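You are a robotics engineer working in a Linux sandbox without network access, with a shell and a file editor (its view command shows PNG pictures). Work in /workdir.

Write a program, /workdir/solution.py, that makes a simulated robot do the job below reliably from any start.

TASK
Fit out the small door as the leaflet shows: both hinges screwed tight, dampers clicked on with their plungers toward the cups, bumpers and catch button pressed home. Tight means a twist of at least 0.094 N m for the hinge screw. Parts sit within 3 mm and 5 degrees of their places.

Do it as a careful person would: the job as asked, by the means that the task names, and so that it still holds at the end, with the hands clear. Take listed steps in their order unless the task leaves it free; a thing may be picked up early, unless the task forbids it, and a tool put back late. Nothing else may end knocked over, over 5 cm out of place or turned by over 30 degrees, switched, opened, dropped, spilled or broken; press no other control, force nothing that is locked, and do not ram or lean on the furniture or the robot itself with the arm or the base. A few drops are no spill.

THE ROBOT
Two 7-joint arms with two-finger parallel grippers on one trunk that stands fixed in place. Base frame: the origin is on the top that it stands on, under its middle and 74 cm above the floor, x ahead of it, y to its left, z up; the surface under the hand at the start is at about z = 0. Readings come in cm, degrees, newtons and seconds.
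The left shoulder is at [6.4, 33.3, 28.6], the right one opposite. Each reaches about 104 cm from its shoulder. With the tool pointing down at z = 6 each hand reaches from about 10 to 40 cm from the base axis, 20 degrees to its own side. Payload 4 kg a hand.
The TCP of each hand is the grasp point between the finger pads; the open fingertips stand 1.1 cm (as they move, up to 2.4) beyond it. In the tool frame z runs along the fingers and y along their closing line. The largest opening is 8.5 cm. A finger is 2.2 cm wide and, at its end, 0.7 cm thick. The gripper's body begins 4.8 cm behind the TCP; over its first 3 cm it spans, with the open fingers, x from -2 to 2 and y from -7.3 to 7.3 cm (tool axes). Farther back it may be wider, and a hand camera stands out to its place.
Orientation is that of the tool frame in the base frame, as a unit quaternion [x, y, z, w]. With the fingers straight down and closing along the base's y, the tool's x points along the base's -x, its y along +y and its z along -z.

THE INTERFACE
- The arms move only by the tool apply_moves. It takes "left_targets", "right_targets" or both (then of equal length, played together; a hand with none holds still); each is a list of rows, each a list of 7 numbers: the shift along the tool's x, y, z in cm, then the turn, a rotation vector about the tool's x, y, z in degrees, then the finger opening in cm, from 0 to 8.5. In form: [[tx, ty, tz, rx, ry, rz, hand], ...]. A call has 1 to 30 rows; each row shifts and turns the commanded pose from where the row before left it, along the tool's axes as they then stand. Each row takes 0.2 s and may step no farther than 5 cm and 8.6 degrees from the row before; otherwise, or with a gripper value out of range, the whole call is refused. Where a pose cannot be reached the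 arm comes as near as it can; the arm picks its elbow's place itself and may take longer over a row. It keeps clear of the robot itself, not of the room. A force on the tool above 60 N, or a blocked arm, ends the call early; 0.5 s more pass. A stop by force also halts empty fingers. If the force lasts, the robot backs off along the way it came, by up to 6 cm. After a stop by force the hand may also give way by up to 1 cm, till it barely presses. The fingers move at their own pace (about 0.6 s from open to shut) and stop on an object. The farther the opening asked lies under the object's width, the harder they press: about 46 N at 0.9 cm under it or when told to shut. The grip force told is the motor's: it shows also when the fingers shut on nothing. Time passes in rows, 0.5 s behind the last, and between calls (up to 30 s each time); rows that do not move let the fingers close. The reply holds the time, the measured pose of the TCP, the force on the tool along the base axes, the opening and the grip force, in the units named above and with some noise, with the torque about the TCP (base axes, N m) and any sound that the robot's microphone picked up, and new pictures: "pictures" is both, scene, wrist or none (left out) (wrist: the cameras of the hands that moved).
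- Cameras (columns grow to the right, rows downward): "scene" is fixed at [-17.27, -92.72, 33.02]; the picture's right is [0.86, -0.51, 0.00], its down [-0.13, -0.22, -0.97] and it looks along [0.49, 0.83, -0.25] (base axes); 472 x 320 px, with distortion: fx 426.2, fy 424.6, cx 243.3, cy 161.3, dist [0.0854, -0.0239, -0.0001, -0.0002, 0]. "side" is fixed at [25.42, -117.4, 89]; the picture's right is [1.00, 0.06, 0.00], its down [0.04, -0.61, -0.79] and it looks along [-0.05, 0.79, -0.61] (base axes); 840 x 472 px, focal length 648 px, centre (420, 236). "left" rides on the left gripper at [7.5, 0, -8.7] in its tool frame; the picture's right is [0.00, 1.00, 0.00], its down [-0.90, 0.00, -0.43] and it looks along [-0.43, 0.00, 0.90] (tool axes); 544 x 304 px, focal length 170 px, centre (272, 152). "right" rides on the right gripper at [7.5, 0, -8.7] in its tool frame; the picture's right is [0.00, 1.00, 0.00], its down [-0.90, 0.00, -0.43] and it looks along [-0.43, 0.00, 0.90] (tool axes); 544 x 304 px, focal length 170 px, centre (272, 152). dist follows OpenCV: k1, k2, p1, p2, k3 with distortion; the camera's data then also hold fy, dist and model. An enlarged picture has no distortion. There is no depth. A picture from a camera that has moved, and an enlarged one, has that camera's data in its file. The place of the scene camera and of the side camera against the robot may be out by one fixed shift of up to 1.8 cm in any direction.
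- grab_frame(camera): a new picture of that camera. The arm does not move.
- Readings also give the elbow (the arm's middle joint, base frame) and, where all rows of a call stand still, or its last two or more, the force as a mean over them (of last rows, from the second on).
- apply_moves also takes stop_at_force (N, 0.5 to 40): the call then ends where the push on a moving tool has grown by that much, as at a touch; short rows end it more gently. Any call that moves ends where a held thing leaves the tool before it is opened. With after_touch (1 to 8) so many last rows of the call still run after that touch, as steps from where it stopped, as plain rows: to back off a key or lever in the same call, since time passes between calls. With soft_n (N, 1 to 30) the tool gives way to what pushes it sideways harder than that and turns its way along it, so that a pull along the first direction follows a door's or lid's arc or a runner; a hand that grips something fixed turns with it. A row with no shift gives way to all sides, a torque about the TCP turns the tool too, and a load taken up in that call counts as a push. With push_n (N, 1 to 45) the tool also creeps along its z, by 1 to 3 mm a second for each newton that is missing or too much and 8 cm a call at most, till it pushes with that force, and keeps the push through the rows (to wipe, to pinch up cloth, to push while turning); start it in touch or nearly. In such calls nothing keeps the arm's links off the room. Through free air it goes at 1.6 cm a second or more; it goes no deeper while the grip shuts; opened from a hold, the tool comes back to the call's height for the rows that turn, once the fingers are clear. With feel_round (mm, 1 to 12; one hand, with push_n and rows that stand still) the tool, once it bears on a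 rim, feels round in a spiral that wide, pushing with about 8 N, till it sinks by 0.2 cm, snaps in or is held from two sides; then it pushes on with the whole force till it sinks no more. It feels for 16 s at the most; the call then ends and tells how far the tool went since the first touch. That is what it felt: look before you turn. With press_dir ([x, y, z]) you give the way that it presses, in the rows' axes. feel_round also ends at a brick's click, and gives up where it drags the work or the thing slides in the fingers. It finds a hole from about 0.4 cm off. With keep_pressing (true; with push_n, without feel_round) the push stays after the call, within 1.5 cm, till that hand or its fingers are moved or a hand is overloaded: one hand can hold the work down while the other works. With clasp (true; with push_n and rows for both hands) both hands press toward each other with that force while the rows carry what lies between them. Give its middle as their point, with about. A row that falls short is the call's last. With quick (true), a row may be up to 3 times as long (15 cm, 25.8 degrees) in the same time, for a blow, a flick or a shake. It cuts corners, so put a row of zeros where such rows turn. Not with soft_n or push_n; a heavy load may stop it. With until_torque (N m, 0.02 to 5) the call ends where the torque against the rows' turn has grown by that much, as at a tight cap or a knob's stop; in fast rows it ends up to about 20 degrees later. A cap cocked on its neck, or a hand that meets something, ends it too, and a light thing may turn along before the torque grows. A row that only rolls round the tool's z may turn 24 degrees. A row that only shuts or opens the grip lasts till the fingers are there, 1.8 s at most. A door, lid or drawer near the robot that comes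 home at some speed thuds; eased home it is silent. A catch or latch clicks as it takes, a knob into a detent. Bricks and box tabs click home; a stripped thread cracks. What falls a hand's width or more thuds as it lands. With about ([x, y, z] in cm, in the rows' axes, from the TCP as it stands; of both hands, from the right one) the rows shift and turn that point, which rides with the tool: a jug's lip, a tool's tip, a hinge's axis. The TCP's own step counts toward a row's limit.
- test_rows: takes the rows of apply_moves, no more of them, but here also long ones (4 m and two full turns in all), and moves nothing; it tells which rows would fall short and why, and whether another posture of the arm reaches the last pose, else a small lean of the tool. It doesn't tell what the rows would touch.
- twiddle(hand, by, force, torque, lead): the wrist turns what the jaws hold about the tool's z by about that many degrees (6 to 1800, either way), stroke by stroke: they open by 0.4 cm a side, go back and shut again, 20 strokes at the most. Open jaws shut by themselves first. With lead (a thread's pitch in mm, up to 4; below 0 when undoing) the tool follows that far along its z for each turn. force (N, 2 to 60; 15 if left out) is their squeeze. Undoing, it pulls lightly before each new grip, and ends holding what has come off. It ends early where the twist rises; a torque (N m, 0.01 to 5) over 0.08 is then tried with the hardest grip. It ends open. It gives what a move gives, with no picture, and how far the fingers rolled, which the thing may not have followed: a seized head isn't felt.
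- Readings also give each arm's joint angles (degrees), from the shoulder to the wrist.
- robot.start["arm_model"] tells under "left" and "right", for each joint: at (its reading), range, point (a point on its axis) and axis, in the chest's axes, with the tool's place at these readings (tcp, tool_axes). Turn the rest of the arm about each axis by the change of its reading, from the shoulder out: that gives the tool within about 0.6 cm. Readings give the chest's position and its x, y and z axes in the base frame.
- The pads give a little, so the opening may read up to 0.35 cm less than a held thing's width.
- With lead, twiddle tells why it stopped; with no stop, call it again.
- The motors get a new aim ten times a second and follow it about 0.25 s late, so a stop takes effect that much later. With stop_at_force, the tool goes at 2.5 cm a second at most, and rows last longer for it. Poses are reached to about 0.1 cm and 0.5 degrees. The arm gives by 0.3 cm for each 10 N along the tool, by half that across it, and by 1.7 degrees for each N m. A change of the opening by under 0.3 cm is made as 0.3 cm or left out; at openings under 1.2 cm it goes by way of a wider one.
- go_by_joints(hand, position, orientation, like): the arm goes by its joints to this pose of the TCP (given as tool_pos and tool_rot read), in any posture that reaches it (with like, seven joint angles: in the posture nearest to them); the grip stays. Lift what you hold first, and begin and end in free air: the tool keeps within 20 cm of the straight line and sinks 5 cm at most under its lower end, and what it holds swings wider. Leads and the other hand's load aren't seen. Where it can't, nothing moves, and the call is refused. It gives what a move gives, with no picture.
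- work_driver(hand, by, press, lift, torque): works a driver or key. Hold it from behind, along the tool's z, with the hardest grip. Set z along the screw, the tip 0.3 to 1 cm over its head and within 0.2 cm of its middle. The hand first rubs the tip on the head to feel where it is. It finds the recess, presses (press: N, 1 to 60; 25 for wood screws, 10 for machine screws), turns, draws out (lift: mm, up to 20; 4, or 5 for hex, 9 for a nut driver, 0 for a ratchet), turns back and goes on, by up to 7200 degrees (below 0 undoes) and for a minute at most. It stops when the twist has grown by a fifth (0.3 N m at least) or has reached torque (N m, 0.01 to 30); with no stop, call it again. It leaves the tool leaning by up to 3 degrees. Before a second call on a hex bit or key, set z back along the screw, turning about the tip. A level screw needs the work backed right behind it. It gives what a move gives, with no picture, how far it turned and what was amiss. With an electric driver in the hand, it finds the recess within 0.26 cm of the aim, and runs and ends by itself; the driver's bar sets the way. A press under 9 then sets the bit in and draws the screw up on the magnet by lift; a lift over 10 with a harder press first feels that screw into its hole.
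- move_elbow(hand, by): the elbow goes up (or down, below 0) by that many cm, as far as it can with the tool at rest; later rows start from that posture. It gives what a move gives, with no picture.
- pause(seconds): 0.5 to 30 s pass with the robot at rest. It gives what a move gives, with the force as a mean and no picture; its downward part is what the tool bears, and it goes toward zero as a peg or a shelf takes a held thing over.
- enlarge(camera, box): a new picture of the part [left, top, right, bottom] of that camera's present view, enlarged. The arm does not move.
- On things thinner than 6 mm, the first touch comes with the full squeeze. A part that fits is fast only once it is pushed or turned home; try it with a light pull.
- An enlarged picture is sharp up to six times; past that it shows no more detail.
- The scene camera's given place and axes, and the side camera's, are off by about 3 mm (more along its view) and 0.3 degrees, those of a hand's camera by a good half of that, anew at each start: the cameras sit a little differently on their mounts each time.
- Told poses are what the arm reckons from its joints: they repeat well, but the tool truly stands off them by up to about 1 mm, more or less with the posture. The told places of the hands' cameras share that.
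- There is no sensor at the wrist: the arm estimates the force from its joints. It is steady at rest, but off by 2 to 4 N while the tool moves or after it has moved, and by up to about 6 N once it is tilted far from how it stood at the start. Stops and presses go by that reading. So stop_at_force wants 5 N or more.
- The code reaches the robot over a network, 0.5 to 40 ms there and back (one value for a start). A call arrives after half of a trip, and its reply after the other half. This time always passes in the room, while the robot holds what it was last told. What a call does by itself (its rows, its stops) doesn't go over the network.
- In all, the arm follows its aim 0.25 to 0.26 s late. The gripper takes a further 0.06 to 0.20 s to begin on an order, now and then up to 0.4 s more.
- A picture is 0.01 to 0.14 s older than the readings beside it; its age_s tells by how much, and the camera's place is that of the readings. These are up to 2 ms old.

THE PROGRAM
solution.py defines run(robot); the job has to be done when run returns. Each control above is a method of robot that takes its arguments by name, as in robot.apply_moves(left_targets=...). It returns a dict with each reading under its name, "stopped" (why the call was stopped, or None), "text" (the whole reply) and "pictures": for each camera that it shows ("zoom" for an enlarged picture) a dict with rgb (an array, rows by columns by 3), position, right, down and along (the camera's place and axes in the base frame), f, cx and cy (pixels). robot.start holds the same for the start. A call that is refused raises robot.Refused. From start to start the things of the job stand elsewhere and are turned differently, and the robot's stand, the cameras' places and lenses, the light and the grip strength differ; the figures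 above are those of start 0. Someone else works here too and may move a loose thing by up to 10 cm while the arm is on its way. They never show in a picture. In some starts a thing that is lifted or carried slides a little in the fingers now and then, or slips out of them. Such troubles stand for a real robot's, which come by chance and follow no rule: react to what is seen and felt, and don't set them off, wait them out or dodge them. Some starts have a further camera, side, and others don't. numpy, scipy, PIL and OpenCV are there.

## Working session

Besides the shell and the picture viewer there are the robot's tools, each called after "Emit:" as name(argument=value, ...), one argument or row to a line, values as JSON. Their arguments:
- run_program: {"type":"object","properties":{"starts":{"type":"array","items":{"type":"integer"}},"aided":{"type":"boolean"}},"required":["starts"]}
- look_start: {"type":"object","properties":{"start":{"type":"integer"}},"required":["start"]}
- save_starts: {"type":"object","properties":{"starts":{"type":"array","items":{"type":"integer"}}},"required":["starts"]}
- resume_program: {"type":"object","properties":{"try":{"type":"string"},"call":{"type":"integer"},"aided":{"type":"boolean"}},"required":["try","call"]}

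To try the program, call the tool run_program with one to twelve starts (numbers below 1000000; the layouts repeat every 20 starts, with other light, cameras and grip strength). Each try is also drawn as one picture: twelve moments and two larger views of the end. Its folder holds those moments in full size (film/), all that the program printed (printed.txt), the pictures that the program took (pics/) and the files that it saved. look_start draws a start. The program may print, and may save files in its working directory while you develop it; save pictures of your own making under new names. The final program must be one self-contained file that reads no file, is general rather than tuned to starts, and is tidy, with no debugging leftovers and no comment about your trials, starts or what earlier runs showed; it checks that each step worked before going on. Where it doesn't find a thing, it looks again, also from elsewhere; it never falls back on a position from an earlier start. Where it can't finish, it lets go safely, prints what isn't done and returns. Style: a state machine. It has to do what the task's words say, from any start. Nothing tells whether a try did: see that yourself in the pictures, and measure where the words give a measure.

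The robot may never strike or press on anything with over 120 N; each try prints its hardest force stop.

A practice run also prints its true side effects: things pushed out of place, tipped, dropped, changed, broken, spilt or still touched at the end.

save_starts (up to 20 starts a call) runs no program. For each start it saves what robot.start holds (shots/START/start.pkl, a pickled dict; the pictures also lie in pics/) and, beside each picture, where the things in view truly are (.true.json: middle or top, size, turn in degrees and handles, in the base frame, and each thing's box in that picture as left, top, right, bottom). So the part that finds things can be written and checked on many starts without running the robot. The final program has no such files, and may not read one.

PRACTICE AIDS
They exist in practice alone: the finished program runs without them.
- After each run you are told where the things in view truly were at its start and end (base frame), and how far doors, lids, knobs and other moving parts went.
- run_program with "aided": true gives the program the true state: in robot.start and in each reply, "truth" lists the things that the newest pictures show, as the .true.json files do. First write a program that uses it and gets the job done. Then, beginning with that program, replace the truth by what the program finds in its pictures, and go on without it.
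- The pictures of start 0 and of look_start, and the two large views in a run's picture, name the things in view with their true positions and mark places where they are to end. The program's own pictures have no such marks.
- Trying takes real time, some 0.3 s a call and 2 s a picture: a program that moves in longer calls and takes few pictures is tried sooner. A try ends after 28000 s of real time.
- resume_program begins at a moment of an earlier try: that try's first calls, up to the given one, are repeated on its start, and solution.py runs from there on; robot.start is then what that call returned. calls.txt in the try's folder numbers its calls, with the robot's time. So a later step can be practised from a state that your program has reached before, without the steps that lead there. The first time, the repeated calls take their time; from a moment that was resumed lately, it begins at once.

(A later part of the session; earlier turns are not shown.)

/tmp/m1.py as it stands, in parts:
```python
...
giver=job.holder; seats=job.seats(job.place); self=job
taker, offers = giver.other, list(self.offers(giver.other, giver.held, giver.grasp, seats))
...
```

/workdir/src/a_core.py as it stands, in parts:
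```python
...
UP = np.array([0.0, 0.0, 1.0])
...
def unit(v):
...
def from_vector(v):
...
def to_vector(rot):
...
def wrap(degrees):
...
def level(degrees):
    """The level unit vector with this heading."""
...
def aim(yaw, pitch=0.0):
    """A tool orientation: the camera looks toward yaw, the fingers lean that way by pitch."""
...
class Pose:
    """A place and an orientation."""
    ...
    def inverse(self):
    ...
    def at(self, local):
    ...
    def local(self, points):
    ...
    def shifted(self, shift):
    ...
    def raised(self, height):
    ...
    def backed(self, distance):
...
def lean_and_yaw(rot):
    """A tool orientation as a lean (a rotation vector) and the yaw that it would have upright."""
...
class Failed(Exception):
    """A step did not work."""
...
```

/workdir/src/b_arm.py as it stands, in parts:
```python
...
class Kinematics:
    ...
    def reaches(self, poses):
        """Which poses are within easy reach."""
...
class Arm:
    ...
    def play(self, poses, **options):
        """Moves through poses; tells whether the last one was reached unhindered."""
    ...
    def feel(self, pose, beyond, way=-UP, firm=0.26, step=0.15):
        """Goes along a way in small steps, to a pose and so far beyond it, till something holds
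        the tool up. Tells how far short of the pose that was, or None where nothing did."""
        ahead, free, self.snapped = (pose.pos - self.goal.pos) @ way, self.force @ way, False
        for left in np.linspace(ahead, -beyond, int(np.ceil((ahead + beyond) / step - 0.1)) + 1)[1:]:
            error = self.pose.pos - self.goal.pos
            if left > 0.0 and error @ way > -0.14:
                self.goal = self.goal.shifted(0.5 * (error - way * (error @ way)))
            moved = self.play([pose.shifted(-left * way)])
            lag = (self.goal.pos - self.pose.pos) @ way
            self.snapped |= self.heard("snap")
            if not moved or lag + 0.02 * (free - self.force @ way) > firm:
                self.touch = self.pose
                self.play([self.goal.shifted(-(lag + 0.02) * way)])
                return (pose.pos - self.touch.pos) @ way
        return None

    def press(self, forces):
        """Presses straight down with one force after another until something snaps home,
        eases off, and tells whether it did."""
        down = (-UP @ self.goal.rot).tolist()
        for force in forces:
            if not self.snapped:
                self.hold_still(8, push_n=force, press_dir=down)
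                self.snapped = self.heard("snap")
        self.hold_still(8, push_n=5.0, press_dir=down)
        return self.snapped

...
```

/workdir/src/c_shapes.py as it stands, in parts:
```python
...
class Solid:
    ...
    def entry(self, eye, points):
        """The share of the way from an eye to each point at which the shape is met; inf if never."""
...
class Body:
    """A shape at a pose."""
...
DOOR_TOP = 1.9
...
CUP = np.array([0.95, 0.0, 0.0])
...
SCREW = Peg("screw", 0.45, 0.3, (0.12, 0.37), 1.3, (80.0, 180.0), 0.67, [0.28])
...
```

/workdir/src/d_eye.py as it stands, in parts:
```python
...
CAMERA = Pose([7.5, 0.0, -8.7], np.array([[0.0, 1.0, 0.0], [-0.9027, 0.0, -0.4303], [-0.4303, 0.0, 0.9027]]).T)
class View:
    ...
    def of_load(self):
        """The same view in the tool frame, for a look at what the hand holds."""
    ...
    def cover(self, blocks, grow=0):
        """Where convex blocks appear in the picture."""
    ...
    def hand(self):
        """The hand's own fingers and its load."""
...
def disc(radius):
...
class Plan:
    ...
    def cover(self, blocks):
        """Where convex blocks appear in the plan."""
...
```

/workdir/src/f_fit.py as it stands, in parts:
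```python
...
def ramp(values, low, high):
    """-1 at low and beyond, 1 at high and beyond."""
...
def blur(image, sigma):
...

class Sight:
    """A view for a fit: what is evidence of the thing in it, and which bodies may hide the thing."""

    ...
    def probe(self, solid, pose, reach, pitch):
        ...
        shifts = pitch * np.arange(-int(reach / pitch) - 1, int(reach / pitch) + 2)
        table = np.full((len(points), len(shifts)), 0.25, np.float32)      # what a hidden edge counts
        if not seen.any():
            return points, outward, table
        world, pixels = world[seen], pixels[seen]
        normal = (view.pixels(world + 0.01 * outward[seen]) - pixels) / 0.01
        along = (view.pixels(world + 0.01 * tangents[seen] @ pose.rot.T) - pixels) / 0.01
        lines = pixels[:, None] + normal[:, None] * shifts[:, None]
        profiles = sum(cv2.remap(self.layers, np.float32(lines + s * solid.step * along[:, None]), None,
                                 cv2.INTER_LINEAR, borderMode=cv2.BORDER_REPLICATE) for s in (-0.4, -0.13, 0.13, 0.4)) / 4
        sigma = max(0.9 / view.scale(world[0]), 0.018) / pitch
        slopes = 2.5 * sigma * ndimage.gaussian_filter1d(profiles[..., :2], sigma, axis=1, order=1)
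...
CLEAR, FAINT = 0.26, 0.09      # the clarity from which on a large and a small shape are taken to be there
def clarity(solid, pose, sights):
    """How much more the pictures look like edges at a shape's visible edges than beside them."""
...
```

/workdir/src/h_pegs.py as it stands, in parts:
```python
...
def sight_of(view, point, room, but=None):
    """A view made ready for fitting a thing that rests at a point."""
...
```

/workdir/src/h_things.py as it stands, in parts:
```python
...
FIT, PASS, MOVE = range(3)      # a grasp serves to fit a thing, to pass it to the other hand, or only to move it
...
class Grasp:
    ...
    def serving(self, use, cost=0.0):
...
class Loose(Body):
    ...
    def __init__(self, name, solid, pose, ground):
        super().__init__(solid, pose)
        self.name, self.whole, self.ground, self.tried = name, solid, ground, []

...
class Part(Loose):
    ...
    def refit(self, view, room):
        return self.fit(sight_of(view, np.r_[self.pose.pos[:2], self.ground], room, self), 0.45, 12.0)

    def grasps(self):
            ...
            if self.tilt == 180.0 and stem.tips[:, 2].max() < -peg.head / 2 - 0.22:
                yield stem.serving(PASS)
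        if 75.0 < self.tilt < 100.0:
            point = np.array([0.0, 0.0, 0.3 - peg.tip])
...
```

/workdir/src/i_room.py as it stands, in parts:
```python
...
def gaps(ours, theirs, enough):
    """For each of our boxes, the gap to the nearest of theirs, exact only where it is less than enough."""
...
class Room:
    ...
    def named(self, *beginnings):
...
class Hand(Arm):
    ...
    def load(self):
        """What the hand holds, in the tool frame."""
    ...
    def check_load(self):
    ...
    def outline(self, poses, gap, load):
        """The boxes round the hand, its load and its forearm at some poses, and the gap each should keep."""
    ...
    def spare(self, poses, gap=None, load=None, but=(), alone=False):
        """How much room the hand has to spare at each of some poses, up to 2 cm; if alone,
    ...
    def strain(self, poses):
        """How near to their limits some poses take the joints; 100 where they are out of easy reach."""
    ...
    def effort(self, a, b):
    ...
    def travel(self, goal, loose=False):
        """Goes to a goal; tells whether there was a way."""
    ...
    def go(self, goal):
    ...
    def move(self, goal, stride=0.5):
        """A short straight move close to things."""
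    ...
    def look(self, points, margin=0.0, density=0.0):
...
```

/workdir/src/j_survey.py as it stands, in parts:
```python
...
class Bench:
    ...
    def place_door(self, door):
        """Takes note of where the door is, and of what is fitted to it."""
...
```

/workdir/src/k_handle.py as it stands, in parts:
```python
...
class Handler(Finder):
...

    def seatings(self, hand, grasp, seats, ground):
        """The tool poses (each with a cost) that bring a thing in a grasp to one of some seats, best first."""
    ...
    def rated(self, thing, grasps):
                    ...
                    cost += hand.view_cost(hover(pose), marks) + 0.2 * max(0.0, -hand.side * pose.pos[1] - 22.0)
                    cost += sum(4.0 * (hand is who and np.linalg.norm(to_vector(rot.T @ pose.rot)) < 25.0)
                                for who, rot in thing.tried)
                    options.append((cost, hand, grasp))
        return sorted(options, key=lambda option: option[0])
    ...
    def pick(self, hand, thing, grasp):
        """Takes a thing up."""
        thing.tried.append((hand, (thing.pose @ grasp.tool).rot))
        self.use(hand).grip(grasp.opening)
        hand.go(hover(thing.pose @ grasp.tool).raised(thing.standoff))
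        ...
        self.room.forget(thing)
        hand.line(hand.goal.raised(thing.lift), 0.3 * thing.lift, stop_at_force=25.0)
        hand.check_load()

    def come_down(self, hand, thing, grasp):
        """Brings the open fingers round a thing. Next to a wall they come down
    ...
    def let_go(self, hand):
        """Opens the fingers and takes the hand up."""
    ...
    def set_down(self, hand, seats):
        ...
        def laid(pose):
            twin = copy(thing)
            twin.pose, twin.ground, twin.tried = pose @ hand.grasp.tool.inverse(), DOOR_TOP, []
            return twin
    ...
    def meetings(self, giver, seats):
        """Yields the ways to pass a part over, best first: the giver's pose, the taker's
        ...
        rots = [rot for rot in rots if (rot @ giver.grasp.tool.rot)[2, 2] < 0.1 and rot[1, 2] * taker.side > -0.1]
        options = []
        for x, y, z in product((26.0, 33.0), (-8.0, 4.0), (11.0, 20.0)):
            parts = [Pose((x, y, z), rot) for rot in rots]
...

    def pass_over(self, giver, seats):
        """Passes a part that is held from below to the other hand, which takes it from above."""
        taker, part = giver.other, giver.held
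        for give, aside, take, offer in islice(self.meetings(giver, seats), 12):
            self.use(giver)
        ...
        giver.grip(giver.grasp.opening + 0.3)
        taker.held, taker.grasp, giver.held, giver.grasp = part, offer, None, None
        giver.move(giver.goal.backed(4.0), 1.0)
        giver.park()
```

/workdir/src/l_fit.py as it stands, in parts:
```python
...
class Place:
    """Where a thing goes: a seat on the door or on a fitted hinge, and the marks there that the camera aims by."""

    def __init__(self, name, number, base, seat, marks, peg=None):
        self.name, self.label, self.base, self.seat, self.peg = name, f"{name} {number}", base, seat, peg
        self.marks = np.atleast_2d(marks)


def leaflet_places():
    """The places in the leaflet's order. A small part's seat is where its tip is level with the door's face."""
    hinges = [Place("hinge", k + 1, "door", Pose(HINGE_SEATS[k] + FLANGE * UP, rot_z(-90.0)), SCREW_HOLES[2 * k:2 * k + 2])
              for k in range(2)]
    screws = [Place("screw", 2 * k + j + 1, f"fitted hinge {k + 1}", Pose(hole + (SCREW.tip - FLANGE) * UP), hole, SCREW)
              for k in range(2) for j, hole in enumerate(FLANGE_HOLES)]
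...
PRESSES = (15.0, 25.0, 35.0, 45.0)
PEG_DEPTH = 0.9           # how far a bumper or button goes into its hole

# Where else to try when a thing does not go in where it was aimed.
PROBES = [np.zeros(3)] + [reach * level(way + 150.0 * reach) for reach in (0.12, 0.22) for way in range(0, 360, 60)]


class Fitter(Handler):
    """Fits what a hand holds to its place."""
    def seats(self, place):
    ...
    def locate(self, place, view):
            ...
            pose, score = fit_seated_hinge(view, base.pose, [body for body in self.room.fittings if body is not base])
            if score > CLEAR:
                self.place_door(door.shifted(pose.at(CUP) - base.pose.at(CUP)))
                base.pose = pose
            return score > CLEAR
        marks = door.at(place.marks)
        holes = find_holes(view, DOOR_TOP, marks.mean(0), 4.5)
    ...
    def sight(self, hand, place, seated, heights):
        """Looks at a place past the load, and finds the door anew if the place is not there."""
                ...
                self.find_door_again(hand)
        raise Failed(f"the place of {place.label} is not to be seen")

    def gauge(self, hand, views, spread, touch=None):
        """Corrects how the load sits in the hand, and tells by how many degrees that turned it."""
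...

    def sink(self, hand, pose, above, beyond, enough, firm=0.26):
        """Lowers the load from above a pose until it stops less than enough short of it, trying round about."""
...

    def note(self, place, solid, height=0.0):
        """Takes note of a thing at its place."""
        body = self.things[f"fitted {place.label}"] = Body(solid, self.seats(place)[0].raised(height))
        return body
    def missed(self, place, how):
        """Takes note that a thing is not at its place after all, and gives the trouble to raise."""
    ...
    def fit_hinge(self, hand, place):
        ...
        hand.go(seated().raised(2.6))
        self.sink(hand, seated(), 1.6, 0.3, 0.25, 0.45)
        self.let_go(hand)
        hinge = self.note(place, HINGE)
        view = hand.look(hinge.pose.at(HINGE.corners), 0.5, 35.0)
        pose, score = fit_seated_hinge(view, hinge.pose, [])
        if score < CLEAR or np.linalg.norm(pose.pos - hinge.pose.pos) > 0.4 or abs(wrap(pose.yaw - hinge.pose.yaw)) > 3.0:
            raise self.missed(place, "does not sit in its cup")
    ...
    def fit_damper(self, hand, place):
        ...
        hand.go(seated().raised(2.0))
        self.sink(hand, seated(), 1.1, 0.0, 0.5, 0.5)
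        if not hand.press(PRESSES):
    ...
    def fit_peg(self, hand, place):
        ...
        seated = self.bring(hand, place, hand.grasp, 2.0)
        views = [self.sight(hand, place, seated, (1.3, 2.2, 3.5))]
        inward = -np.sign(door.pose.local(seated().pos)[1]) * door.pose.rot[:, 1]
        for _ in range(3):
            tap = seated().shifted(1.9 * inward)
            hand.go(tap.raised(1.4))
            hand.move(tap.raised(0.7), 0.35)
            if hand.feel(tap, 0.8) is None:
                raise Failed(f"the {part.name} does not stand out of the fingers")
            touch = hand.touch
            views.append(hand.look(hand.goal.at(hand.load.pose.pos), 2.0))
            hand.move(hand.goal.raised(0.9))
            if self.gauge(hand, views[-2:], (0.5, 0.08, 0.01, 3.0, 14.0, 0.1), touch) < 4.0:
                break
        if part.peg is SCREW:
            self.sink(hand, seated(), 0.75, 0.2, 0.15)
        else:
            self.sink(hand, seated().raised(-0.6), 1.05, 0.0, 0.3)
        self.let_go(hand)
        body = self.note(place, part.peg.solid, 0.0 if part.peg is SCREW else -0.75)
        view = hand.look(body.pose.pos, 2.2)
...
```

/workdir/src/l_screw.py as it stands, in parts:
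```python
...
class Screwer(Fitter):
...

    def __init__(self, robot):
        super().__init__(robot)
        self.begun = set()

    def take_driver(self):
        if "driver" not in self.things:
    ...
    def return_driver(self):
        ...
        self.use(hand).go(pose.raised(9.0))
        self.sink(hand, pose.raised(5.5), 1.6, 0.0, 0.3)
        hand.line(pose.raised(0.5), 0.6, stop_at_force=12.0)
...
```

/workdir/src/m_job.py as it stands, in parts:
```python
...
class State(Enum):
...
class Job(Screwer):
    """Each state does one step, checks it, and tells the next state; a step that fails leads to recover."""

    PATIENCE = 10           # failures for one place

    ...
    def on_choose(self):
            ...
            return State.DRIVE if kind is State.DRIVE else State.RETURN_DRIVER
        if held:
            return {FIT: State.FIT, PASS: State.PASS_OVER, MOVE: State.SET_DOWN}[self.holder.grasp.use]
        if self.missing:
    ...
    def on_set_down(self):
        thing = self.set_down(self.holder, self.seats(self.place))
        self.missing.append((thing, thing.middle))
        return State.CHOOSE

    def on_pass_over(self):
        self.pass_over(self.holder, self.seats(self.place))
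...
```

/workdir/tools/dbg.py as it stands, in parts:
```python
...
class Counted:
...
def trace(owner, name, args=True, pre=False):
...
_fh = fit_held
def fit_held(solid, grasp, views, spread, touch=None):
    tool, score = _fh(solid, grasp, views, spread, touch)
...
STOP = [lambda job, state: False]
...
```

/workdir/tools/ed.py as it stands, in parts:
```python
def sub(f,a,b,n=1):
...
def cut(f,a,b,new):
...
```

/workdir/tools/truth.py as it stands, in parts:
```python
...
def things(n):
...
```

View /workdir/view/a.png

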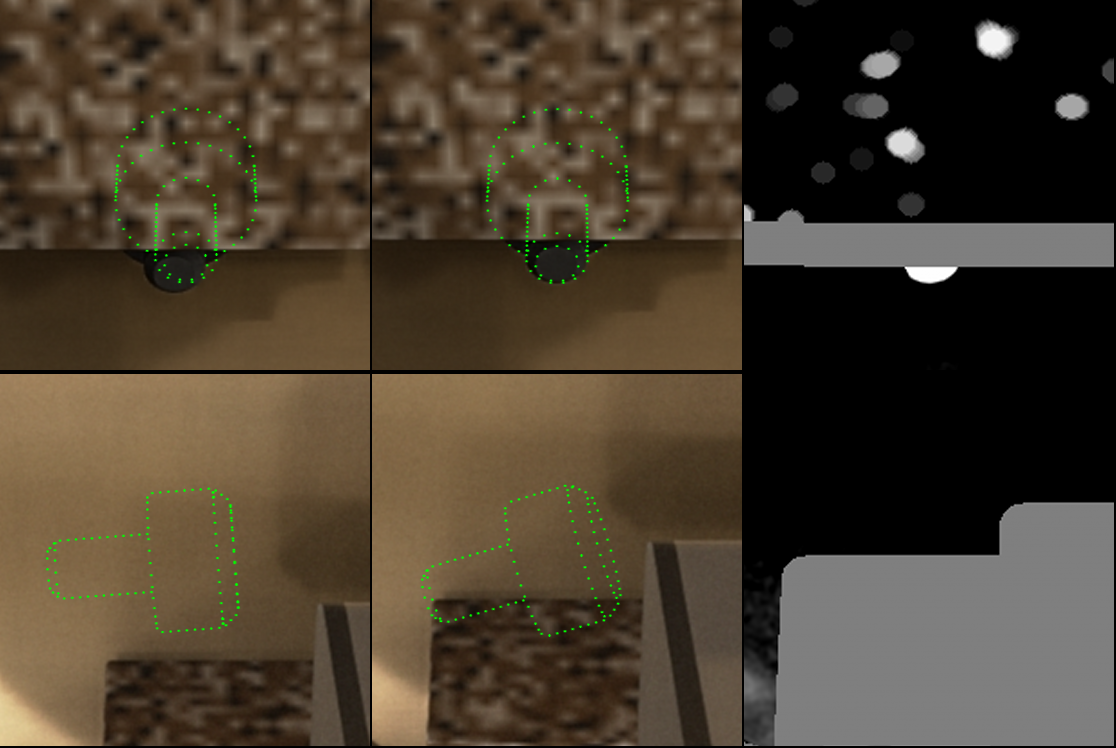

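```bash
cd /workdir; python3 - <<'E'
exec(open('/workdir/tools/ed.py').read())
# arm: re-sync and tug
sub('b_arm.py','''        ahead, free, self.snapped = (pose.pos - self.goal.pos) @ way, self.force @ way, False
''','''        self.goal = self.goal.shifted(0.6 * (self.pose.pos - self.goal.pos))
        ahead, free, self.snapped = (pose.pos - self.goal.pos) @ way, self.force @ way, False
''')
sub('b_arm.py','''    def press(self, forces):''','''    def tug(self):
        """Pulls up lightly, and tells whether something holds the tool down."""
        rest = self.goal
        held = self.feel(rest.raised(0.4), 0.0, UP, step=0.1) is not None
        self.play([rest])
        return held

    def press(self, forces):''')
# fit
sub('f_fit.py','''class Sight:
''','''HIDDEN = 0.25             # what a hidden edge counts in a fit


class Sight:
''')
sub('f_fit.py','''0.25, np.float32)      # what a hidden edge counts''','''HIDDEN, np.float32)''')
sub('f_fit.py','''        return points, outward, table


def fit(''','''        return points, outward, table

    def share(self, solid, pose):
        """How much of a shape's edges is not hidden."""
        return np.mean(np.ptp(self.probe(solid, pose, 0.1, 0.02)[2], axis=1) > 0)


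def fit(''')
cut('f_fit.py','def fit_held(',None,'''def standing_out(view, body):
    """Evidence of a thing that is seen against a plain background."""
    scale = view.scale(body.pose.pos)
    around = view.cover(body.blocks, 0.6 * scale) & ~view.cover(body.blocks, 0.3 * scale) & view.unhidden
    tones = blur(view.tones[..., :2], 0.012 * scale)
    unlike = np.linalg.norm(tones - np.median(tones[around] if around.any() else tones[0], axis=0), axis=2)
    return ramp(cv2.morphologyEx(unlike, cv2.MORPH_CLOSE, disc(0.03 * scale)), 0.04, 0.14)


def fit_held(solid, grasp, views, spread, touch=None):
    """The tool's pose in the frame of a thing that it holds, and how well that fits the views. The thing
    may have shifted and turned between the pads. A small part is seen against a plain background,
    and at the tool pose touch its tip lay on the door."""
    hold = grasp.tool.inverse()
    pivot = hold.at(grasp.point)

    def place(x):
        rot = from_vector(x[3:])
        pose = Pose(pivot + x[:3] + rot @ (hold.pos - pivot), rot @ hold.rot)
        if touch:
            pose = pose.shifted((DOOR_TOP - (touch @ pose).at(solid.corners)[:, 2].min()) * UP @ touch.rot)
        return pose

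    views = [view.of_load() for view in views]
    sights = [Sight(view, touch and standing_out(view, Body(solid, hold))) for view in views]
    pitches = (0.0, -9.0, 9.0, -22.0, 22.0) if touch else (0.0,)
    fits = [fit(solid, lambda x, by=pitch: place(x + (0, 0, 0, 0, by, 0)), spread, sights, 0.01) for pitch in pitches]
    pose, _ = max(fits, key=lambda entry: entry[1])
    return pose.inverse(), clarity(solid, pose, sights)
''')
# things
sub('h_things.py','''        self.name, self.whole, self.ground, self.tried = name, solid, ground, []''','''        self.name, self.whole, self.ground = name, solid, ground''')
sub('h_things.py','''        return self.fit(sight_of(view, np.r_[self.pose.pos[:2], self.ground], room, self), 0.45, 12.0)
''','''        sight = sight_of(view, np.r_[self.pose.pos[:2], self.ground], room, self)
        return HIDDEN + (self.fit(sight, 0.45, 12.0) - HIDDEN) / max(0.2, sight.share(self.solid, self.pose))
''')
sub('h_things.py','''                yield stem.serving(PASS)
''','''                yield stem.serving(PASS, 0.06 * max(0.0, 30.0 - abs(pitch)))
''')
# handling
sub('k_handle.py','''    def seatings(''','''    def __init__(self, robot):
        super().__init__(robot)
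        self.in_vain = []       # the hands and tool poses of the grasps that brought nothing up

    def seatings(''')
sub('k_handle.py','''                    cost += sum(4.0 * (hand is who and np.linalg.norm(to_vector(rot.T @ pose.rot)) < 25.0)
                                for who, rot in thing.tried)
''','''                    cost += sum(4.0 for who, tried in self.in_vain if who is hand and hand.effort(tried, pose) < 3.0
                                and np.linalg.norm(tried.pos - pose.pos) < 2.0)
''')
sub('k_handle.py','''        thing.tried.append((hand, (thing.pose @ grasp.tool).rot))
''','''        self.in_vain.append((hand, thing.pose @ grasp.tool))
''')
sub('k_handle.py','''stop_at_force=25.0)
        hand.check_load()
''','''stop_at_force=25.0)
        hand.check_load()
        self.in_vain.pop()
''')
sub('k_handle.py','''twin.pose, twin.ground, twin.tried = pose @ hand.grasp.tool.inverse(), DOOR_TOP, []''','''twin.pose, twin.ground = pose @ hand.grasp.tool.inverse(), DOOR_TOP''')
cut('k_handle.py','''        options = []
        for x, y, z in product((26.0, 33.0)''','''    def pass_over(''','''        for places in (product((26.0, 33.0), (-8.0, 4.0), (11.0, 20.0)), product((33.0, 40.0), (-8.0, 4.0), (28.0, 36.0))):
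            options = []
            for place, offer in product(places, offers):
                gives, takes = ([Pose(place, rot) @ grasp.tool for rot in rots] for grasp in (giver.grasp, offer))
                costs = giver.strain(gives) + taker.strain(takes) + taker.strain([take.backed(4.0) for take in takes])
                options += [(cost + 0.1 * place[2] + 0.03 * giver.effort(giver.goal, give), give, take, offer)
                            for cost, give, take in zip(costs, gives, takes) if cost < 50.0]
            for _, give, take, offer in sorted(options, key=lambda option: option[0])[:300]:
                boxes = giver.outline([give], giver.gap, giver.load)[0]
                aside = take.backed(3.0).shifted(4.5 * take.rot[:, 1] * np.sign(take.rot[:, 1] @ give.rot[:, 2] + 1e-6))
                if (giver.spare([give, give.backed(4.0)], alone=True).min() > 1.5
                        and taker.spare([take, take.backed(4.0), aside], offer.opening, alone=True).min() > 1.5
                        and gaps(taker.outline([take.backed(3.0)], offer.opening, None)[0], boxes, 3.0).min() > 1.5):
                    yield give, aside, take, offer

''')
sub('k_handle.py','''        taker.held, taker.grasp, giver.held, giver.grasp = part, offer, None, None
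''','''        taker.held, taker.grasp, giver.held, giver.grasp = part, offer, None, None
        part.pose = Pose(part.pose.pos)
''')
sub('k_handle.py','islice(self.meetings(giver, seats), 12)','islice(self.meetings(giver, seats), 24)')
# fitting
sub('l_fit.py','''    """Where a thing goes: a seat on the door or on a fitted hinge, and the marks there that the camera aims by."""

    def __init__(self, name, number, base, seat, marks, peg=None):
        self.name, self.label, self.base, self.seat, self.peg = name, f"{name} {number}", base, seat, peg
        self.marks = np.atleast_2d(marks)
''','''    """Where a thing goes: a seat on the door or on the hinge of another place, and the marks
    there that the camera aims by."""

    def __init__(self, name, number, hinge, seat, marks, peg=None):
        self.name, self.label, self.hinge, self.seat, self.peg = name, f"{name} {number}", hinge, seat, peg
        self.key, self.base = f"fitted {self.label}", hinge.key if hinge else "door"
        self.marks = np.atleast_2d(marks)
''')
sub('l_fit.py',', "door", Pose(',', None, Pose(',0)
sub('l_fit.py','f"fitted hinge {k + 1}"','hinges[k]',0)
for f in ('l_fit.py','l_screw.py','m_job.py'): sub(f,'f"fitted {place.label}"','place.key',0)
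cut('l_fit.py','PROBES = ','class Fitter','''PROBES = [np.zeros(3)] + [reach * level(way + 30.0 * (ring_number % 2))
                          for ring_number, reach in enumerate((0.1, 0.17, 0.2)) for way in (0, 180, 60, 240, 120, 300)]


''')
cut('l_fit.py','''            if score > CLEAR:
                self.place_door''','''        marks = door.at(place.marks)''','''            square = score > CLEAR and abs(wrap(pose.yaw - self.seats(place.hinge)[0].yaw)) < ASKEW
            if square:
                self.place_door(door.shifted(pose.at(CUP) - base.pose.at(CUP)))
                base.pose = pose
            return square
''')
sub('l_fit.py','''PEG_DEPTH = 0.9 ''','''ASKEW = 3.0               # the most that a hinge may be turned in its cup
PEG_DEPTH = 0.9 ''')
sub('l_fit.py','abs(wrap(pose.yaw - hinge.pose.yaw)) > 3.0','abs(wrap(pose.yaw - hinge.pose.yaw)) > ASKEW - 0.5')
sub('l_fit.py','''        raise Failed(f"the place of {place.label} is not to be seen")
''','''        if place.hinge and all(np.linalg.norm(screw.pose.pos - base.pose.pos) > 5.0 for screw in self.room.named("fitted screw")):
            raise self.missed(place.hinge, "has moved in its cup")
        raise Failed(f"the place of {place.label} is not to be seen")

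    def show(self, hand):
        """A view of the load against the door's plain face."""
        door, tip = self.things["door"].pose, hand.load.pose.at(hand.held.whole.middles[0])
        spots = [door.at((x, y, 0.0)) for x, y in product((0.0, -6.0, 6.0), (1.0, 4.0))]
        spots.sort(key=lambda spot: any(np.linalg.norm(spot - other.pose.pos) < 5.0 for other in self.room.loose))
        for spot, rot in product(spots, (aim(lean_and_yaw(hand.goal.rot)[1]), hand.goal.rot)):
            pose = Pose(spot - rot @ (tip + 12.0 * unit(tip - CAMERA.pos)), rot)
            if hand.kin.reaches([pose])[0] and hand.spare([pose], None, hand.load)[0] > 0.5 and hand.travel(pose):
                break
        view = hand.look(hand.goal.at(tip), 2.2)
        hand.check_load()
        return view
''')
cut('l_fit.py','    def sink(','    def note(','''    def sink(self, hand, pose, above, beyond, is_in, firm=0.26):
        """Lowers the load from above a pose, and then round about, until is_in(how far short it stopped)."""
        for probe in PROBES:
            hand.move(pose.shifted(probe).raised(above))
            short = hand.feel(pose.shifted(probe), beyond, firm=firm)
            hand.check_load()
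            if is_in(-beyond if short is None else short):
                return
            hand.move(Pose(np.r_[hand.goal.pos[:2], max(pose.pos[2] + above, hand.goal.pos[2] + 0.2)], pose.rot))
        raise Failed(f"the {hand.held.name} does not go in")

''')
sub('l_fit.py','1.6, 0.3, 0.25, 0.45)','1.6, 0.3, lambda short: short < 0.25, 0.45)')
sub('l_fit.py','1.1, 0.0, 0.5, 0.5)','1.1, 0.0, lambda short: short < 0.5, 0.5)')
sub('l_screw.py','1.6, 0.0, 0.3)','1.6, 0.0, lambda short: short < 0.3)')
cut('l_fit.py','''        views = [self.sight(hand, place, seated, (1.3, 2.2, 3.5))]''','''        self.let_go(hand)
        body = self.note(place, part''','''        for _ in range(3):
            self.sight(hand, place, seated, (1.3, 2.2, 3.5))
            tap = seated().shifted(-1.9 * np.sign(door.pose.local(seated().pos)[1]) * door.pose.rot[:, 1])
            hand.go(tap.raised(1.4))
            hand.move(tap.raised(0.7), 0.35)
            if hand.feel(tap, 0.8) is None:
                raise Failed(f"the {part.name} does not stand out of the fingers")
            touch = hand.touch
            hand.move(hand.goal.raised(1.5))
            if self.gauge(hand, [self.show(hand)], (0.5, 0.08, 0.01, 7.0, 10.0, 0.1), touch) < 6.0:
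                break
        hand.go(seated().raised(1.6))
        if part.peg is SCREW:
            self.sink(hand, seated(), 0.75, 0.2, lambda short: short < 0.16 and (hand.tug() or short < 0.08))
        else:
            self.sink(hand, seated().raised(-0.6), 1.05, 0.0, lambda short: short < 0.3)
''')
# job
sub('m_job.py','''        if held:
            return {FIT''','''        if held and held.name != self.place.name:
            return State.SET_DOWN
        if held:
            return {FIT''')
sub('m_job.py','''        self.missing.append((thing, thing.middle))
        return State.CHOOSE
''','''        self.missing.append((thing, thing.middle))
        self.failures[self.place] += 1
        return State.CHOOSE
''')
sub('m_job.py','PATIENCE = 10           # failures for one place','PATIENCE = 16           # failures and detours for one place')
E
cat >> tools/dbg.py <<'E'
TROUBLES = [0]
_rc2 = Job.recover
def _recover2(self, state, trouble):
    TROUBLES[0] += 1; return _rc2(self, state, trouble)
Job.recover = _recover2
trace(Arm, 'tug')
E
cat > tools/e18.py <<'E'
def run(robot):
    STOP[0] = lambda job, state: TROUBLES[0] >= 12
    Job(Counted(robot)).run()
E
grep -n "tried" src/*.py; grep -n "class Pose" -A12 src/a_core.py | head -30; python3 tools/undef.py; tools/mk tools/e18.py
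```

```text
src/k_handle.py:40:                    cost += sum(4.0 for who, tried in self.in_vain if who is hand and hand.effort(tried, pose) < 3.0
src/k_handle.py:41:                                and np.linalg.norm(tried.pos - pose.pos) < 2.0)
82:class Pose:
83-    """A place and an orientation."""
84-
85-    def __init__(self, pos, rot=np.eye(3)):
86-        self.pos, self.rot = np.array(pos, float), np.array(rot, float)
87-
88-    def __matmul__(self, other):
89-        return Pose(self.at(other.pos), self.rot @ other.rot)
90-
91-    def inverse(self):
92-        return Pose(-self.rot.T @ self.pos, self.rot.T)
93-
94-    def at(self, local):
undefined: []
unused: []
long lines: 4 lines 2588
```

Emit:
run_program(
  starts=[80,86,94,91],
)

```text
start 80: the program ran to its end; ended at 2156 s after 1956 calls; force stops 0; side effects: none; picture: runs/037_start80/film.png
truly, at the start (base frame, cm): small door middle [30.7, -7.3, 1.0], turned 90.0 degrees; soft-close hinge middle [37.8, 22.1, 2.4], turned -90.0 degrees; soft-close hinge middle [37.8, 13.7, 2.4], turned -90.0 degrees; clip-on damper middle [27.8, 22.1, 3.7], turned -90.0 degrees; clip-on damper middle [27.8, 13.7, 3.7], turned -90.0 degrees; hinge screw middle [21.0, -51.3, 0.3], turned 180.0 degrees; hinge screw middle [16.1, -40.6, 0.3], turned 175.0 degrees; hinge screw middle [17.2, -44.6, 0.3], turned 119.0 degrees; push-in bumper middle [28.1, -47.3, 0.6], turned 173.0 degrees; push-in bumper middle [26.9, -28.1, 0.6], turned -40.0 degrees; catch button middle [28.8, -42.5, 2.3], turned -90.0 degrees; cross screwdriver middle [41.0, -46.0, 10.1], turned -104.0 degrees; electric cross screwdriver middle [42.9, -37.7, 15.9], turned -104.0 degrees; way bar (green end pushed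 in: it drives in; red: o middle [42.4, -37.5, 10.8], slid to 0.5 (shut -0.5, open 0.5); tool block middle [42.0, -41.7, 3.5], turned -104.0 degrees; electric cross screwdriver shaft middle [43.0, -37.6, 5.5], turned to 0.0 degrees (shut 0.0, open 360.0)
truly, at the end (base frame, cm): small door middle [31.0, -7.6, 1.0], turned 90.0 degrees; soft-close hinge middle [42.6, -16.2, 2.2], turned 90.0 degrees; soft-close hinge middle [42.7, 0.8, 2.2], turned 89.0 degrees; clip-on damper middle [43.5, 0.8, 4.0], turned 90.0 degrees; clip-on damper middle [43.5, -16.2, 4.0], turned 90.0 degrees; push-in bumper middle [21.7, -20.1, 1.8], turned -53.0 degrees; catch button middle [21.7, -7.6, 1.8], turned 50.0 degrees; cross screwdriver middle [40.9, -46.0, 10.1], turned -103.0 degrees; electric cross screwdriver middle [42.9, -37.4, 15.9], turned -104.0 degrees; way bar (green end pushed in: it drives in; red: o middle [42.4, -37.4, 10.9], slid to 0.5 (shut -0.5, open 0.5); tool block middle [41.9, -41.7, 3.5], turned -103.0 degrees; screw board middle [26.0, -37.5, 1.1], turned -90.0 degrees; electric cross screwdriver shaft middle [42.9, -37.5, 5.5], turned to -8287.2 degrees (shut 0.0, open 360.0)
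truly, parts that move: way bar (green end pushed in: it drives in; red: o slides from -5 (shut) to 5 (open) mm: 5 at the start, 5 to 5 on the way, 5 at the end; electric cross screwdriver shaft turns from 0 (shut) to 360 (open) degrees: 0 at the start, -8287.2 to 0 on the way, -8287.2 at the end
pick: the screw did not come between the fingers
fit: the damper does not click on
fit: the damper does not click on
set down: there is no room to put the bumper down
pick: the bumper did not come between the fingers
fit: the catch button does not go in
fit: the catch button does not go in
The door is fitted out.

start 86: the program ran to its end; ended at 482 s after 354 calls; force stops 0; side effects: none; picture: runs/037_start86/film.png
truly, at the start (base frame, cm): small door middle [25.7, -1.2, 1.0], turned -12.0 degrees; soft-close hinge middle [34.8, 33.2, 2.4], turned -79.0 degrees; soft-close hinge middle [36.4, 24.9, 2.4], turned -79.0 degrees; clip-on damper middle [25.0, 31.2, 3.7], turned -79.0 degrees; clip-on damper middle [26.6, 23.0, 3.7], turned -79.0 degrees; hinge screw middle [18.3, -22.5, 0.3], turned -96.0 degrees; hinge screw middle [25.5, -39.0, 0.3], turned -95.0 degrees; hinge screw middle [18.1, -23.9, 0.3], turned 82.0 degrees; hinge screw middle [18.0, -41.5, 0.3], turned -92.0 degrees; push-in bumper middle [28.8, -22.5, 2.3], turned -90.0 degrees; push-in bumper middle [32.1, -31.7, 0.6], turned 101.0 degrees; catch button middle [28.8, -15.7, 0.8], turned -167.0 degrees; electric cross screwdriver middle [43.0, -27.4, 15.9], turned -104.0 degrees; cross screwdriver middle [41.1, -35.7, 10.1], turned -104.0 degrees; way bar (green end pushed in: it drives in; red: o middle [42.6, -27.2, 10.8], slid to 0.5 (shut -0.5, open 0.5);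 electric cross screwdriver shaft middle [43.1, -27.3, 5.5], turned to 0.0 degrees (shut 0.0, open 360.0)
truly, at the end (base frame, cm): small door middle [25.7, -1.2, 1.0], turned -12.0 degrees; soft-close hinge middle [15.0, -10.8, 2.1], turned -12.0 degrees; soft-close hinge middle [33.4, 18.1, 1.3], turned -83.0 degrees; clip-on damper middle [25.0, 31.2, 3.7], turned -79.0 degrees; clip-on damper middle [26.6, 23.0, 3.7], turned -79.0 degrees; hinge screw middle [18.3, -22.5, 0.3], turned -96.0 degrees; hinge screw middle [25.5, -39.0, 0.3], turned -95.0 degrees; hinge screw middle [18.1, -23.9, 0.3], turned 82.0 degrees; hinge screw middle [18.0, -41.5, 0.3], turned -92.0 degrees; push-in bumper middle [28.8, -22.5, 2.3], turned -90.0 degrees; push-in bumper middle [32.1, -31.7, 0.6], turned 101.0 degrees; catch button middle [28.8, -15.7, 0.8], turned -167.0 degrees; hinge board middle [32.1, 28.3, 1.7], turned -79.0 degrees; door leaflet middle [60.0, -1.1, 13.3], turned -90.0 degrees; cross screwdriver middle [41.1, -35.7, 10.1], turned -104.0 degrees; electric cross screwdriver middle [43.0, -27.4, 15.9], turned -104.0 degrees
truly, parts that move: way bar (green end pushed in: it drives in; red: o slides from -5 (shut) to 5 (open) mm: 5 at the start, 5 to 5 on the way, 5 at the end; electric cross screwdriver shaft turns from 0 (shut) to 360 (open) degrees: 0 at the start, 0 to 0 on the way, 0 at the end
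fit: the hinge slipped out of the fingers
pick: the hinge can't be grasped where it seems to be
pick: the hinge can't be grasped where it seems to be
pick: the hinge can't be grasped where it seems to be
pick: the hinge can't be grasped where it seems to be
pick: the hinge can't be grasped where it seems to be
pick: the hinge can't be grasped where it seems to be
pick: the hinge can't be grasped where it seems to be
pick: the hinge can't be grasped where it seems to be
pick: the hinge can't be grasped where it seems to be
pick: the hinge can't be grasped where it seems to be
pick: the hinge can't be grasped where it seems to be
Not done: hinge 2, screw 1, screw 2, screw 3, screw 4, damper 1, damper 2, bumper 1, bumper 2, catch button 1

start 94: the program ran to its end; ended at 2099 s after 1724 calls; force stops 0; side effects: none; picture: runs/037_start94/film.png
truly, at the start (base frame, cm): small door middle [31.1, -2.2, 1.0], turned 1.0 degrees; soft-close hinge middle [35.8, 26.5, 2.4], turned -86.0 degrees; soft-close hinge middle [36.4, 18.1, 2.4], turned -86.0 degrees; clip-on damper middle [25.8, 25.8, 3.7], turned -86.0 degrees; clip-on damper middle [26.3, 17.4, 3.7], turned -86.0 degrees; hinge screw middle [17.0, -43.6, 0.3], turned -58.0 degrees; hinge screw middle [24.0, -45.7, 0.3], turned -4.0 degrees; hinge screw middle [17.8, -28.1, 0.3], turned -87.0 degrees; hinge screw middle [19.6, -35.0, 0.3], turned -65.0 degrees; push-in bumper middle [29.0, -23.0, 0.6], turned -168.0 degrees; push-in bumper middle [32.1, -28.5, 0.8], turned 51.0 degrees; catch button middle [32.5, -40.7, 0.6], turned -169.0 degrees; electric cross screwdriver middle [40.2, -26.7, 15.9], turned -97.0 degrees; cross screwdriver middle [39.3, -35.2, 10.1], turned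 -97.0 degrees; way bar (green end pushed in: it drives in; red: o middle [39.8, -26.6, 10.8], slid to 0.5 (shut -0.5, open 0.5); electric cross screwdriver shaft middle [40.3, -26.6, 5.5], turned to 0.0 degrees (shut 0.0, open 360.0)
truly, at the end (base frame, cm): small door middle [31.1, -2.6, 1.0], turned 1.0 degrees; soft-close hinge middle [22.8, -14.4, 2.2], turned 1.0 degrees; soft-close hinge middle [39.9, -14.0, 2.2], turned 2.0 degrees; clip-on damper middle [40.0, -14.8, 4.0], turned 2.0 degrees; clip-on damper middle [22.8, -15.3, 4.0], turned 1.0 degrees; hinge screw middle [25.2, -10.8, 1.6], turned -120.0 degrees; hinge screw middle [20.4, -10.9, 1.6], turned -166.0 degrees; push-in bumper middle [18.4, 6.4, 1.8], turned 92.0 degrees; push-in bumper middle [43.4, 7.0, 1.8], turned -53.0 degrees; catch button middle [30.9, 6.7, 1.8], turned 180.0 degrees; cross screwdriver middle [39.2, -35.2, 10.1], turned -96.0 degrees; electric cross screwdriver middle [39.9, -26.8, 15.9], turned -98.0 degrees; way bar (green end pushed in: it drives in; red: o middle [39.5, -26.7, 10.8], slid to 0.5 (shut -0.5, open 0.5); screw board middle [26.0, -32.5, 1.1], turned -90.0 degrees; tool block middle [39.6, -30.9, 3.5], turned -96.0 degrees; electric cross screwdriver shaft middle [40.0, -26.7, 5.5], turned to -8211.3 degrees (shut 0.0, open 360.0)
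truly, parts that move: way bar (green end pushed in: it drives in; red: o slides from -5 (shut) to 5 (open) mm: 5 at the start, 5 to 5 on the way, 5 at the end; electric cross screwdriver shaft turns from 0 (shut) to 360 (open) degrees: 0 at the start, -8211.3 to 0 on the way, -8211.3 at the end
fit: the hinge has moved in its cup
drive: the screw is neither seen nor felt in its hole
pick: the bumper is not where it was
pick: the catch button did not come between the fingers
The door is fitted out.

start 91: the program ran to its end; ended at 1179 s after 917 calls; force stops 0; side effects: none; picture: runs/037_start91/film.png
truly, at the start (base frame, cm): small door middle [29.8, 0.5, 1.0], turned -83.0 degrees; soft-close hinge middle [31.7, 33.7, 2.4], turned -85.0 degrees; soft-close hinge middle [32.4, 25.3, 2.4], turned -85.0 degrees; clip-on damper middle [21.7, 32.8, 3.7], turned -85.0 degrees; clip-on damper middle [22.5, 24.4, 3.7], turned -85.0 degrees; hinge screw middle [17.8, -40.7, 0.3], turned -153.0 degrees; hinge screw middle [11.4, -40.7, 0.3], turned -147.0 degrees; hinge screw middle [14.0, -24.7, 0.3], turned 112.0 degrees; push-in bumper middle [27.4, -18.4, 0.6], turned 30.0 degrees; push-in bumper middle [20.5, -37.2, 0.6], turned 157.0 degrees; catch button middle [29.8, -23.4, 0.8], turned -174.0 degrees; cross screwdriver middle [34.7, -31.9, 10.1], turned -88.0 degrees; electric cross screwdriver middle [34.2, -23.4, 15.9], turned -88.0 degrees; door leaflet middle [55.1, -1.9, 13.3], turned -90.0 degrees; way bar (green end pushed in: it drives in; red: o middle [33.8, -23.4, 10.8], slid to 0.5 (shut -0.5, open 0.5); electric cross screwdriver shaft middle [34.3, -23.3, 5.5], turned to 0.0 degrees (shut 0.0, open 360.0)
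truly, at the end (base frame, cm): small door middle [29.4, 0.5, 1.0], turned -82.0 degrees; soft-close hinge middle [19.2, -9.6, 2.1], turned -82.0 degrees; soft-close hinge middle [16.6, 7.7, 2.0], turned -90.0 degrees; clip-on damper middle [21.7, 32.8, 3.7], turned -85.0 degrees; clip-on damper middle [22.5, 24.4, 3.7], turned -85.0 degrees; hinge screw middle [33.3, 1.1, 2.8], turned -155.0 degrees; hinge screw middle [11.4, -40.7, 0.3], turned -147.0 degrees; hinge screw middle [14.0, -24.7, 0.3], turned 112.0 degrees; push-in bumper middle [27.4, -18.4, 0.6], turned 30.0 degrees; push-in bumper middle [20.5, -37.2, 0.6], turned 157.0 degrees; catch button middle [29.8, -23.4, 0.8], turned -174.0 degrees; cross screwdriver middle [34.7, -31.9, 10.1], turned -88.0 degrees; electric cross screwdriver middle [34.2, -23.4, 15.9], turned -88.0 degrees; way bar (green end pushed in: it drives in; red: o middle [33.8, -23.4, 10.8], slid to 0.5 (shut -0.5, open 0.5); tool block middle [34.5, -27.5, 3.5], turned -88.0 degrees; hinge board middle [28.4, 29.2, 1.7], turned -85.0 degrees
truly, parts that move: way bar (green end pushed in: it drives in; red: o slides from -5 (shut) to 5 (open) mm: 5 at the start, 5 to 5 on the way, 5 at the end; electric cross screwdriver shaft turns from 0 (shut) to 360 (open) degrees: 0 at the start, 0 to 0 on the way, 0 at the end
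fit: the place of screw 2 is not to be seen
fit: the place of screw 2 is not to be seen
pick: the left arm finds no way
Not done: screw 2, screw 3, screw 4, screw 1, damper 1, damper 2, bumper 1, bumper 2, catch button 1
```

```bash
cd /workdir; ls runs | grep 037; for r in 80 94 91; do echo == $r; grep -h "STATE FIT screw\|= held\|= tug\|TROUBLE" runs/037_start$r/log.txt | cut -c1-140 | head -34; done
```

```text
037_start80
037_start86
037_start91
037_start94
== 80
[211 291s]  = held (v0206 v0211) shift [-0.05  0.03 -0.02] turn [-0.25  0.68  0.27] score 0.38
[256 336s]  = held (v0251 v0256) shift [-0.03  0.01 -0.02] turn [0.19 0.64 0.38] score 0.36
[296 379s] STATE FIT screw 1 cpu 37
[316 394s]  = held (v0316) shift [-0.15 -0.01  0.07] turn [-2.8   2.77  0.04] score 0.70
[331 407s]  = tug (right) -> True
[420 513s] STATE FIT screw 2 cpu 43
[442 530s]  = held (v0442) shift [-0.1   0.03  0.03] turn [-0.42 -0.36  0.01] score 0.60
[458 541s]  = tug (left) -> True
[526 632s] TROUBLE the screw did not come between the fingers
[576 689s] STATE FIT screw 3 cpu 52
[599 709s]  = held (v0599) shift [-0.12 -0.02 -0.04] turn [-0.22  0.16 -0.02] score 0.40
[614 720s]  = tug (right) -> False
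[704 850s] STATE FIT screw 4 cpu 61
[726 867s]  = held (v0726) shift [-0.08  0.03  0.1 ] turn [-0.48  0.11  0.  ] score 0.63
[767 899s]  = tug (left) -> True
[926 1142s]  = held (v0919 v0926) shift [-0.18  0.04  0.19] turn [-0.26  0.   -0.33] score 0.55
[973 1202s]  = held (v0966 v0973) shift [-0.07 -0.02  0.13] turn [-0.12 -1.01  0.22] score 0.55
[989 1220s] TROUBLE the damper does not click on
[999 1224s]  = held (v0993 v0999) shift [-0.34 -0.06  0.12] turn [ 0.25 -2.48  0.1 ] score 0.36
[1014 1243s] TROUBLE the damper does not click on
[1067 1302s]  = held (v1061 v1067) shift [-0.08 -0.02  0.11] turn [-0.23 -0.64  0.22] score 0.55
[1098 1338s] TROUBLE there is no room to put the bumper down
[1185 1458s]  = held (v1185) shift [-0.02  0.    0.01] turn [ 0.08  0.11 -0.01] score 0.59
[1309 1570s] TROUBLE the bumper did not come between the fingers
[1399 1667s]  = held (v1399) shift [-0.06  0.01 -0.06] turn [ 0.46  2.18 -0.  ] score 0.62
[1491 1760s]  = held (v1491) shift [ 0.05 -0.02  0.03] turn [  0.59 -23.94   0.  ] score 0.65
[1512 1776s]  = held (v1512) shift [ 0.04 -0.   -0.07] turn [-0.44 -0.33  0.01] score 0.63
[1670 1890s] TROUBLE the catch button does not go in
[1692 1904s]  = held (v1692) shift [-0.    0.   -0.02] turn [ 0.19 -0.2   0.  ] score 0.64
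[1847 2017s] TROUBLE the catch button does not go in
[1919 2114s]  = held (v1919) shift [-0.01  0.   -0.01] turn [2.55 0.85 0.02] score 0.76
== 94
[214 328s]  = held (v0208 v0214) shift [-0.03 -0.04 -0.02] turn [-0.23  0.73 -0.15] score 0.39
[259 365s]  = held (v0254 v0259) shift [-0.04 -0.05 -0.  ] turn [-0.59  0.7   0.06] score 0.41
[365 492s] STATE FIT screw 1 cpu 46
[386 507s]  = held (v0386) shift [-0.19 -0.02  0.18] turn [-1.31  0.37 -0.04] score 0.57
[402 519s]  = tug (left) -> False
[490 642s] STATE FIT screw 2 cpu 55
[510 658s]  = held (v0510) shift [-0.02 -0.02  0.1 ] turn [1.28 1.36 0.  ] score 0.32
[525 669s]  = tug (right) -> True
[609 770s] STATE FIT screw 3 cpu 63
[631 784s] TROUBLE the hinge has moved in its cup
[691 856s]  = held (v0686 v0691) shift [0.02 0.01 0.02] turn [0.07 0.72 0.13] score 0.34
[755 933s] STATE FIT screw 3 cpu 77
[776 947s]  = held (v0776) shift [-0.04 -0.03  0.19] turn [1.58 1.16 0.02] score 0.34
[791 958s]  = tug (right) -> True
[875 1065s] STATE FIT screw 4 cpu 84
[895 1081s]  = held (v0895) shift [-0.08 -0.02  0.09] turn [ 1.65  1.51 -0.  ] score 0.31
[910 1092s]  = tug (right) -> True
[958 1136s] TROUBLE the screw is neither seen nor felt in its hole
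[1046 1238s] STATE FIT screw 1 cpu 91
[1067 1252s]  = held (v1067) shift [-0.08 -0.03  0.2 ] turn [ 1.45  0.95 -0.04] score 0.36
[1083 1264s]  = tug (right) -> False
[1242 1501s]  = held (v1236 v1242) shift [-0.12 -0.02  0.22] turn [-0.39 -1.49  0.12] score 0.53
[1285 1547s]  = held (v1280 v1285) shift [-0.04 -0.03  0.11] turn [ 0.47 -2.99 -0.14] score 0.34
[1406 1693s]  = held (v1406) shift [0.02 0.   0.01] turn [-0.72  0.63  0.01] score 0.54
[1445 1743s] TROUBLE the bumper is not where it was
[1520 1873s]  = held (v1520) shift [-0.    0.    0.04] turn [ 1.01 -0.52 -0.01] score 0.58
[1593 1944s] TROUBLE the catch button did not come between the fingers
[1686 2062s]  = held (v1686) shift [-0.08 -0.01  0.03] turn [-2.2   1.13 -0.02] score 0.72
== 91
[234 388s]  = held (v0229 v0234) shift [ 0.07 -0.03 -0.01] turn [-0.09  0.75  0.31] score 0.38
[278 426s]  = held (v0273 v0278) shift [ 0.04  0.01 -0.03] turn [ 0.16  0.28 -0.55] score 0.40
[316 471s] STATE FIT screw 1 cpu 45
[338 487s]  = held (v0338) shift [-0.06 -0.   -0.04] turn [ 0.29  0.43 -0.02] score 0.48
[353 499s]  = tug (left) -> False
[450 631s] STATE FIT screw 2 cpu 54
[469 647s] TROUBLE the place of screw 2 is not to be seen
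[469 647s] STATE FIT screw 2 cpu 57
[488 660s] TROUBLE the place of screw 2 is not to be seen
[654 869s] TROUBLE the left arm finds no way
```

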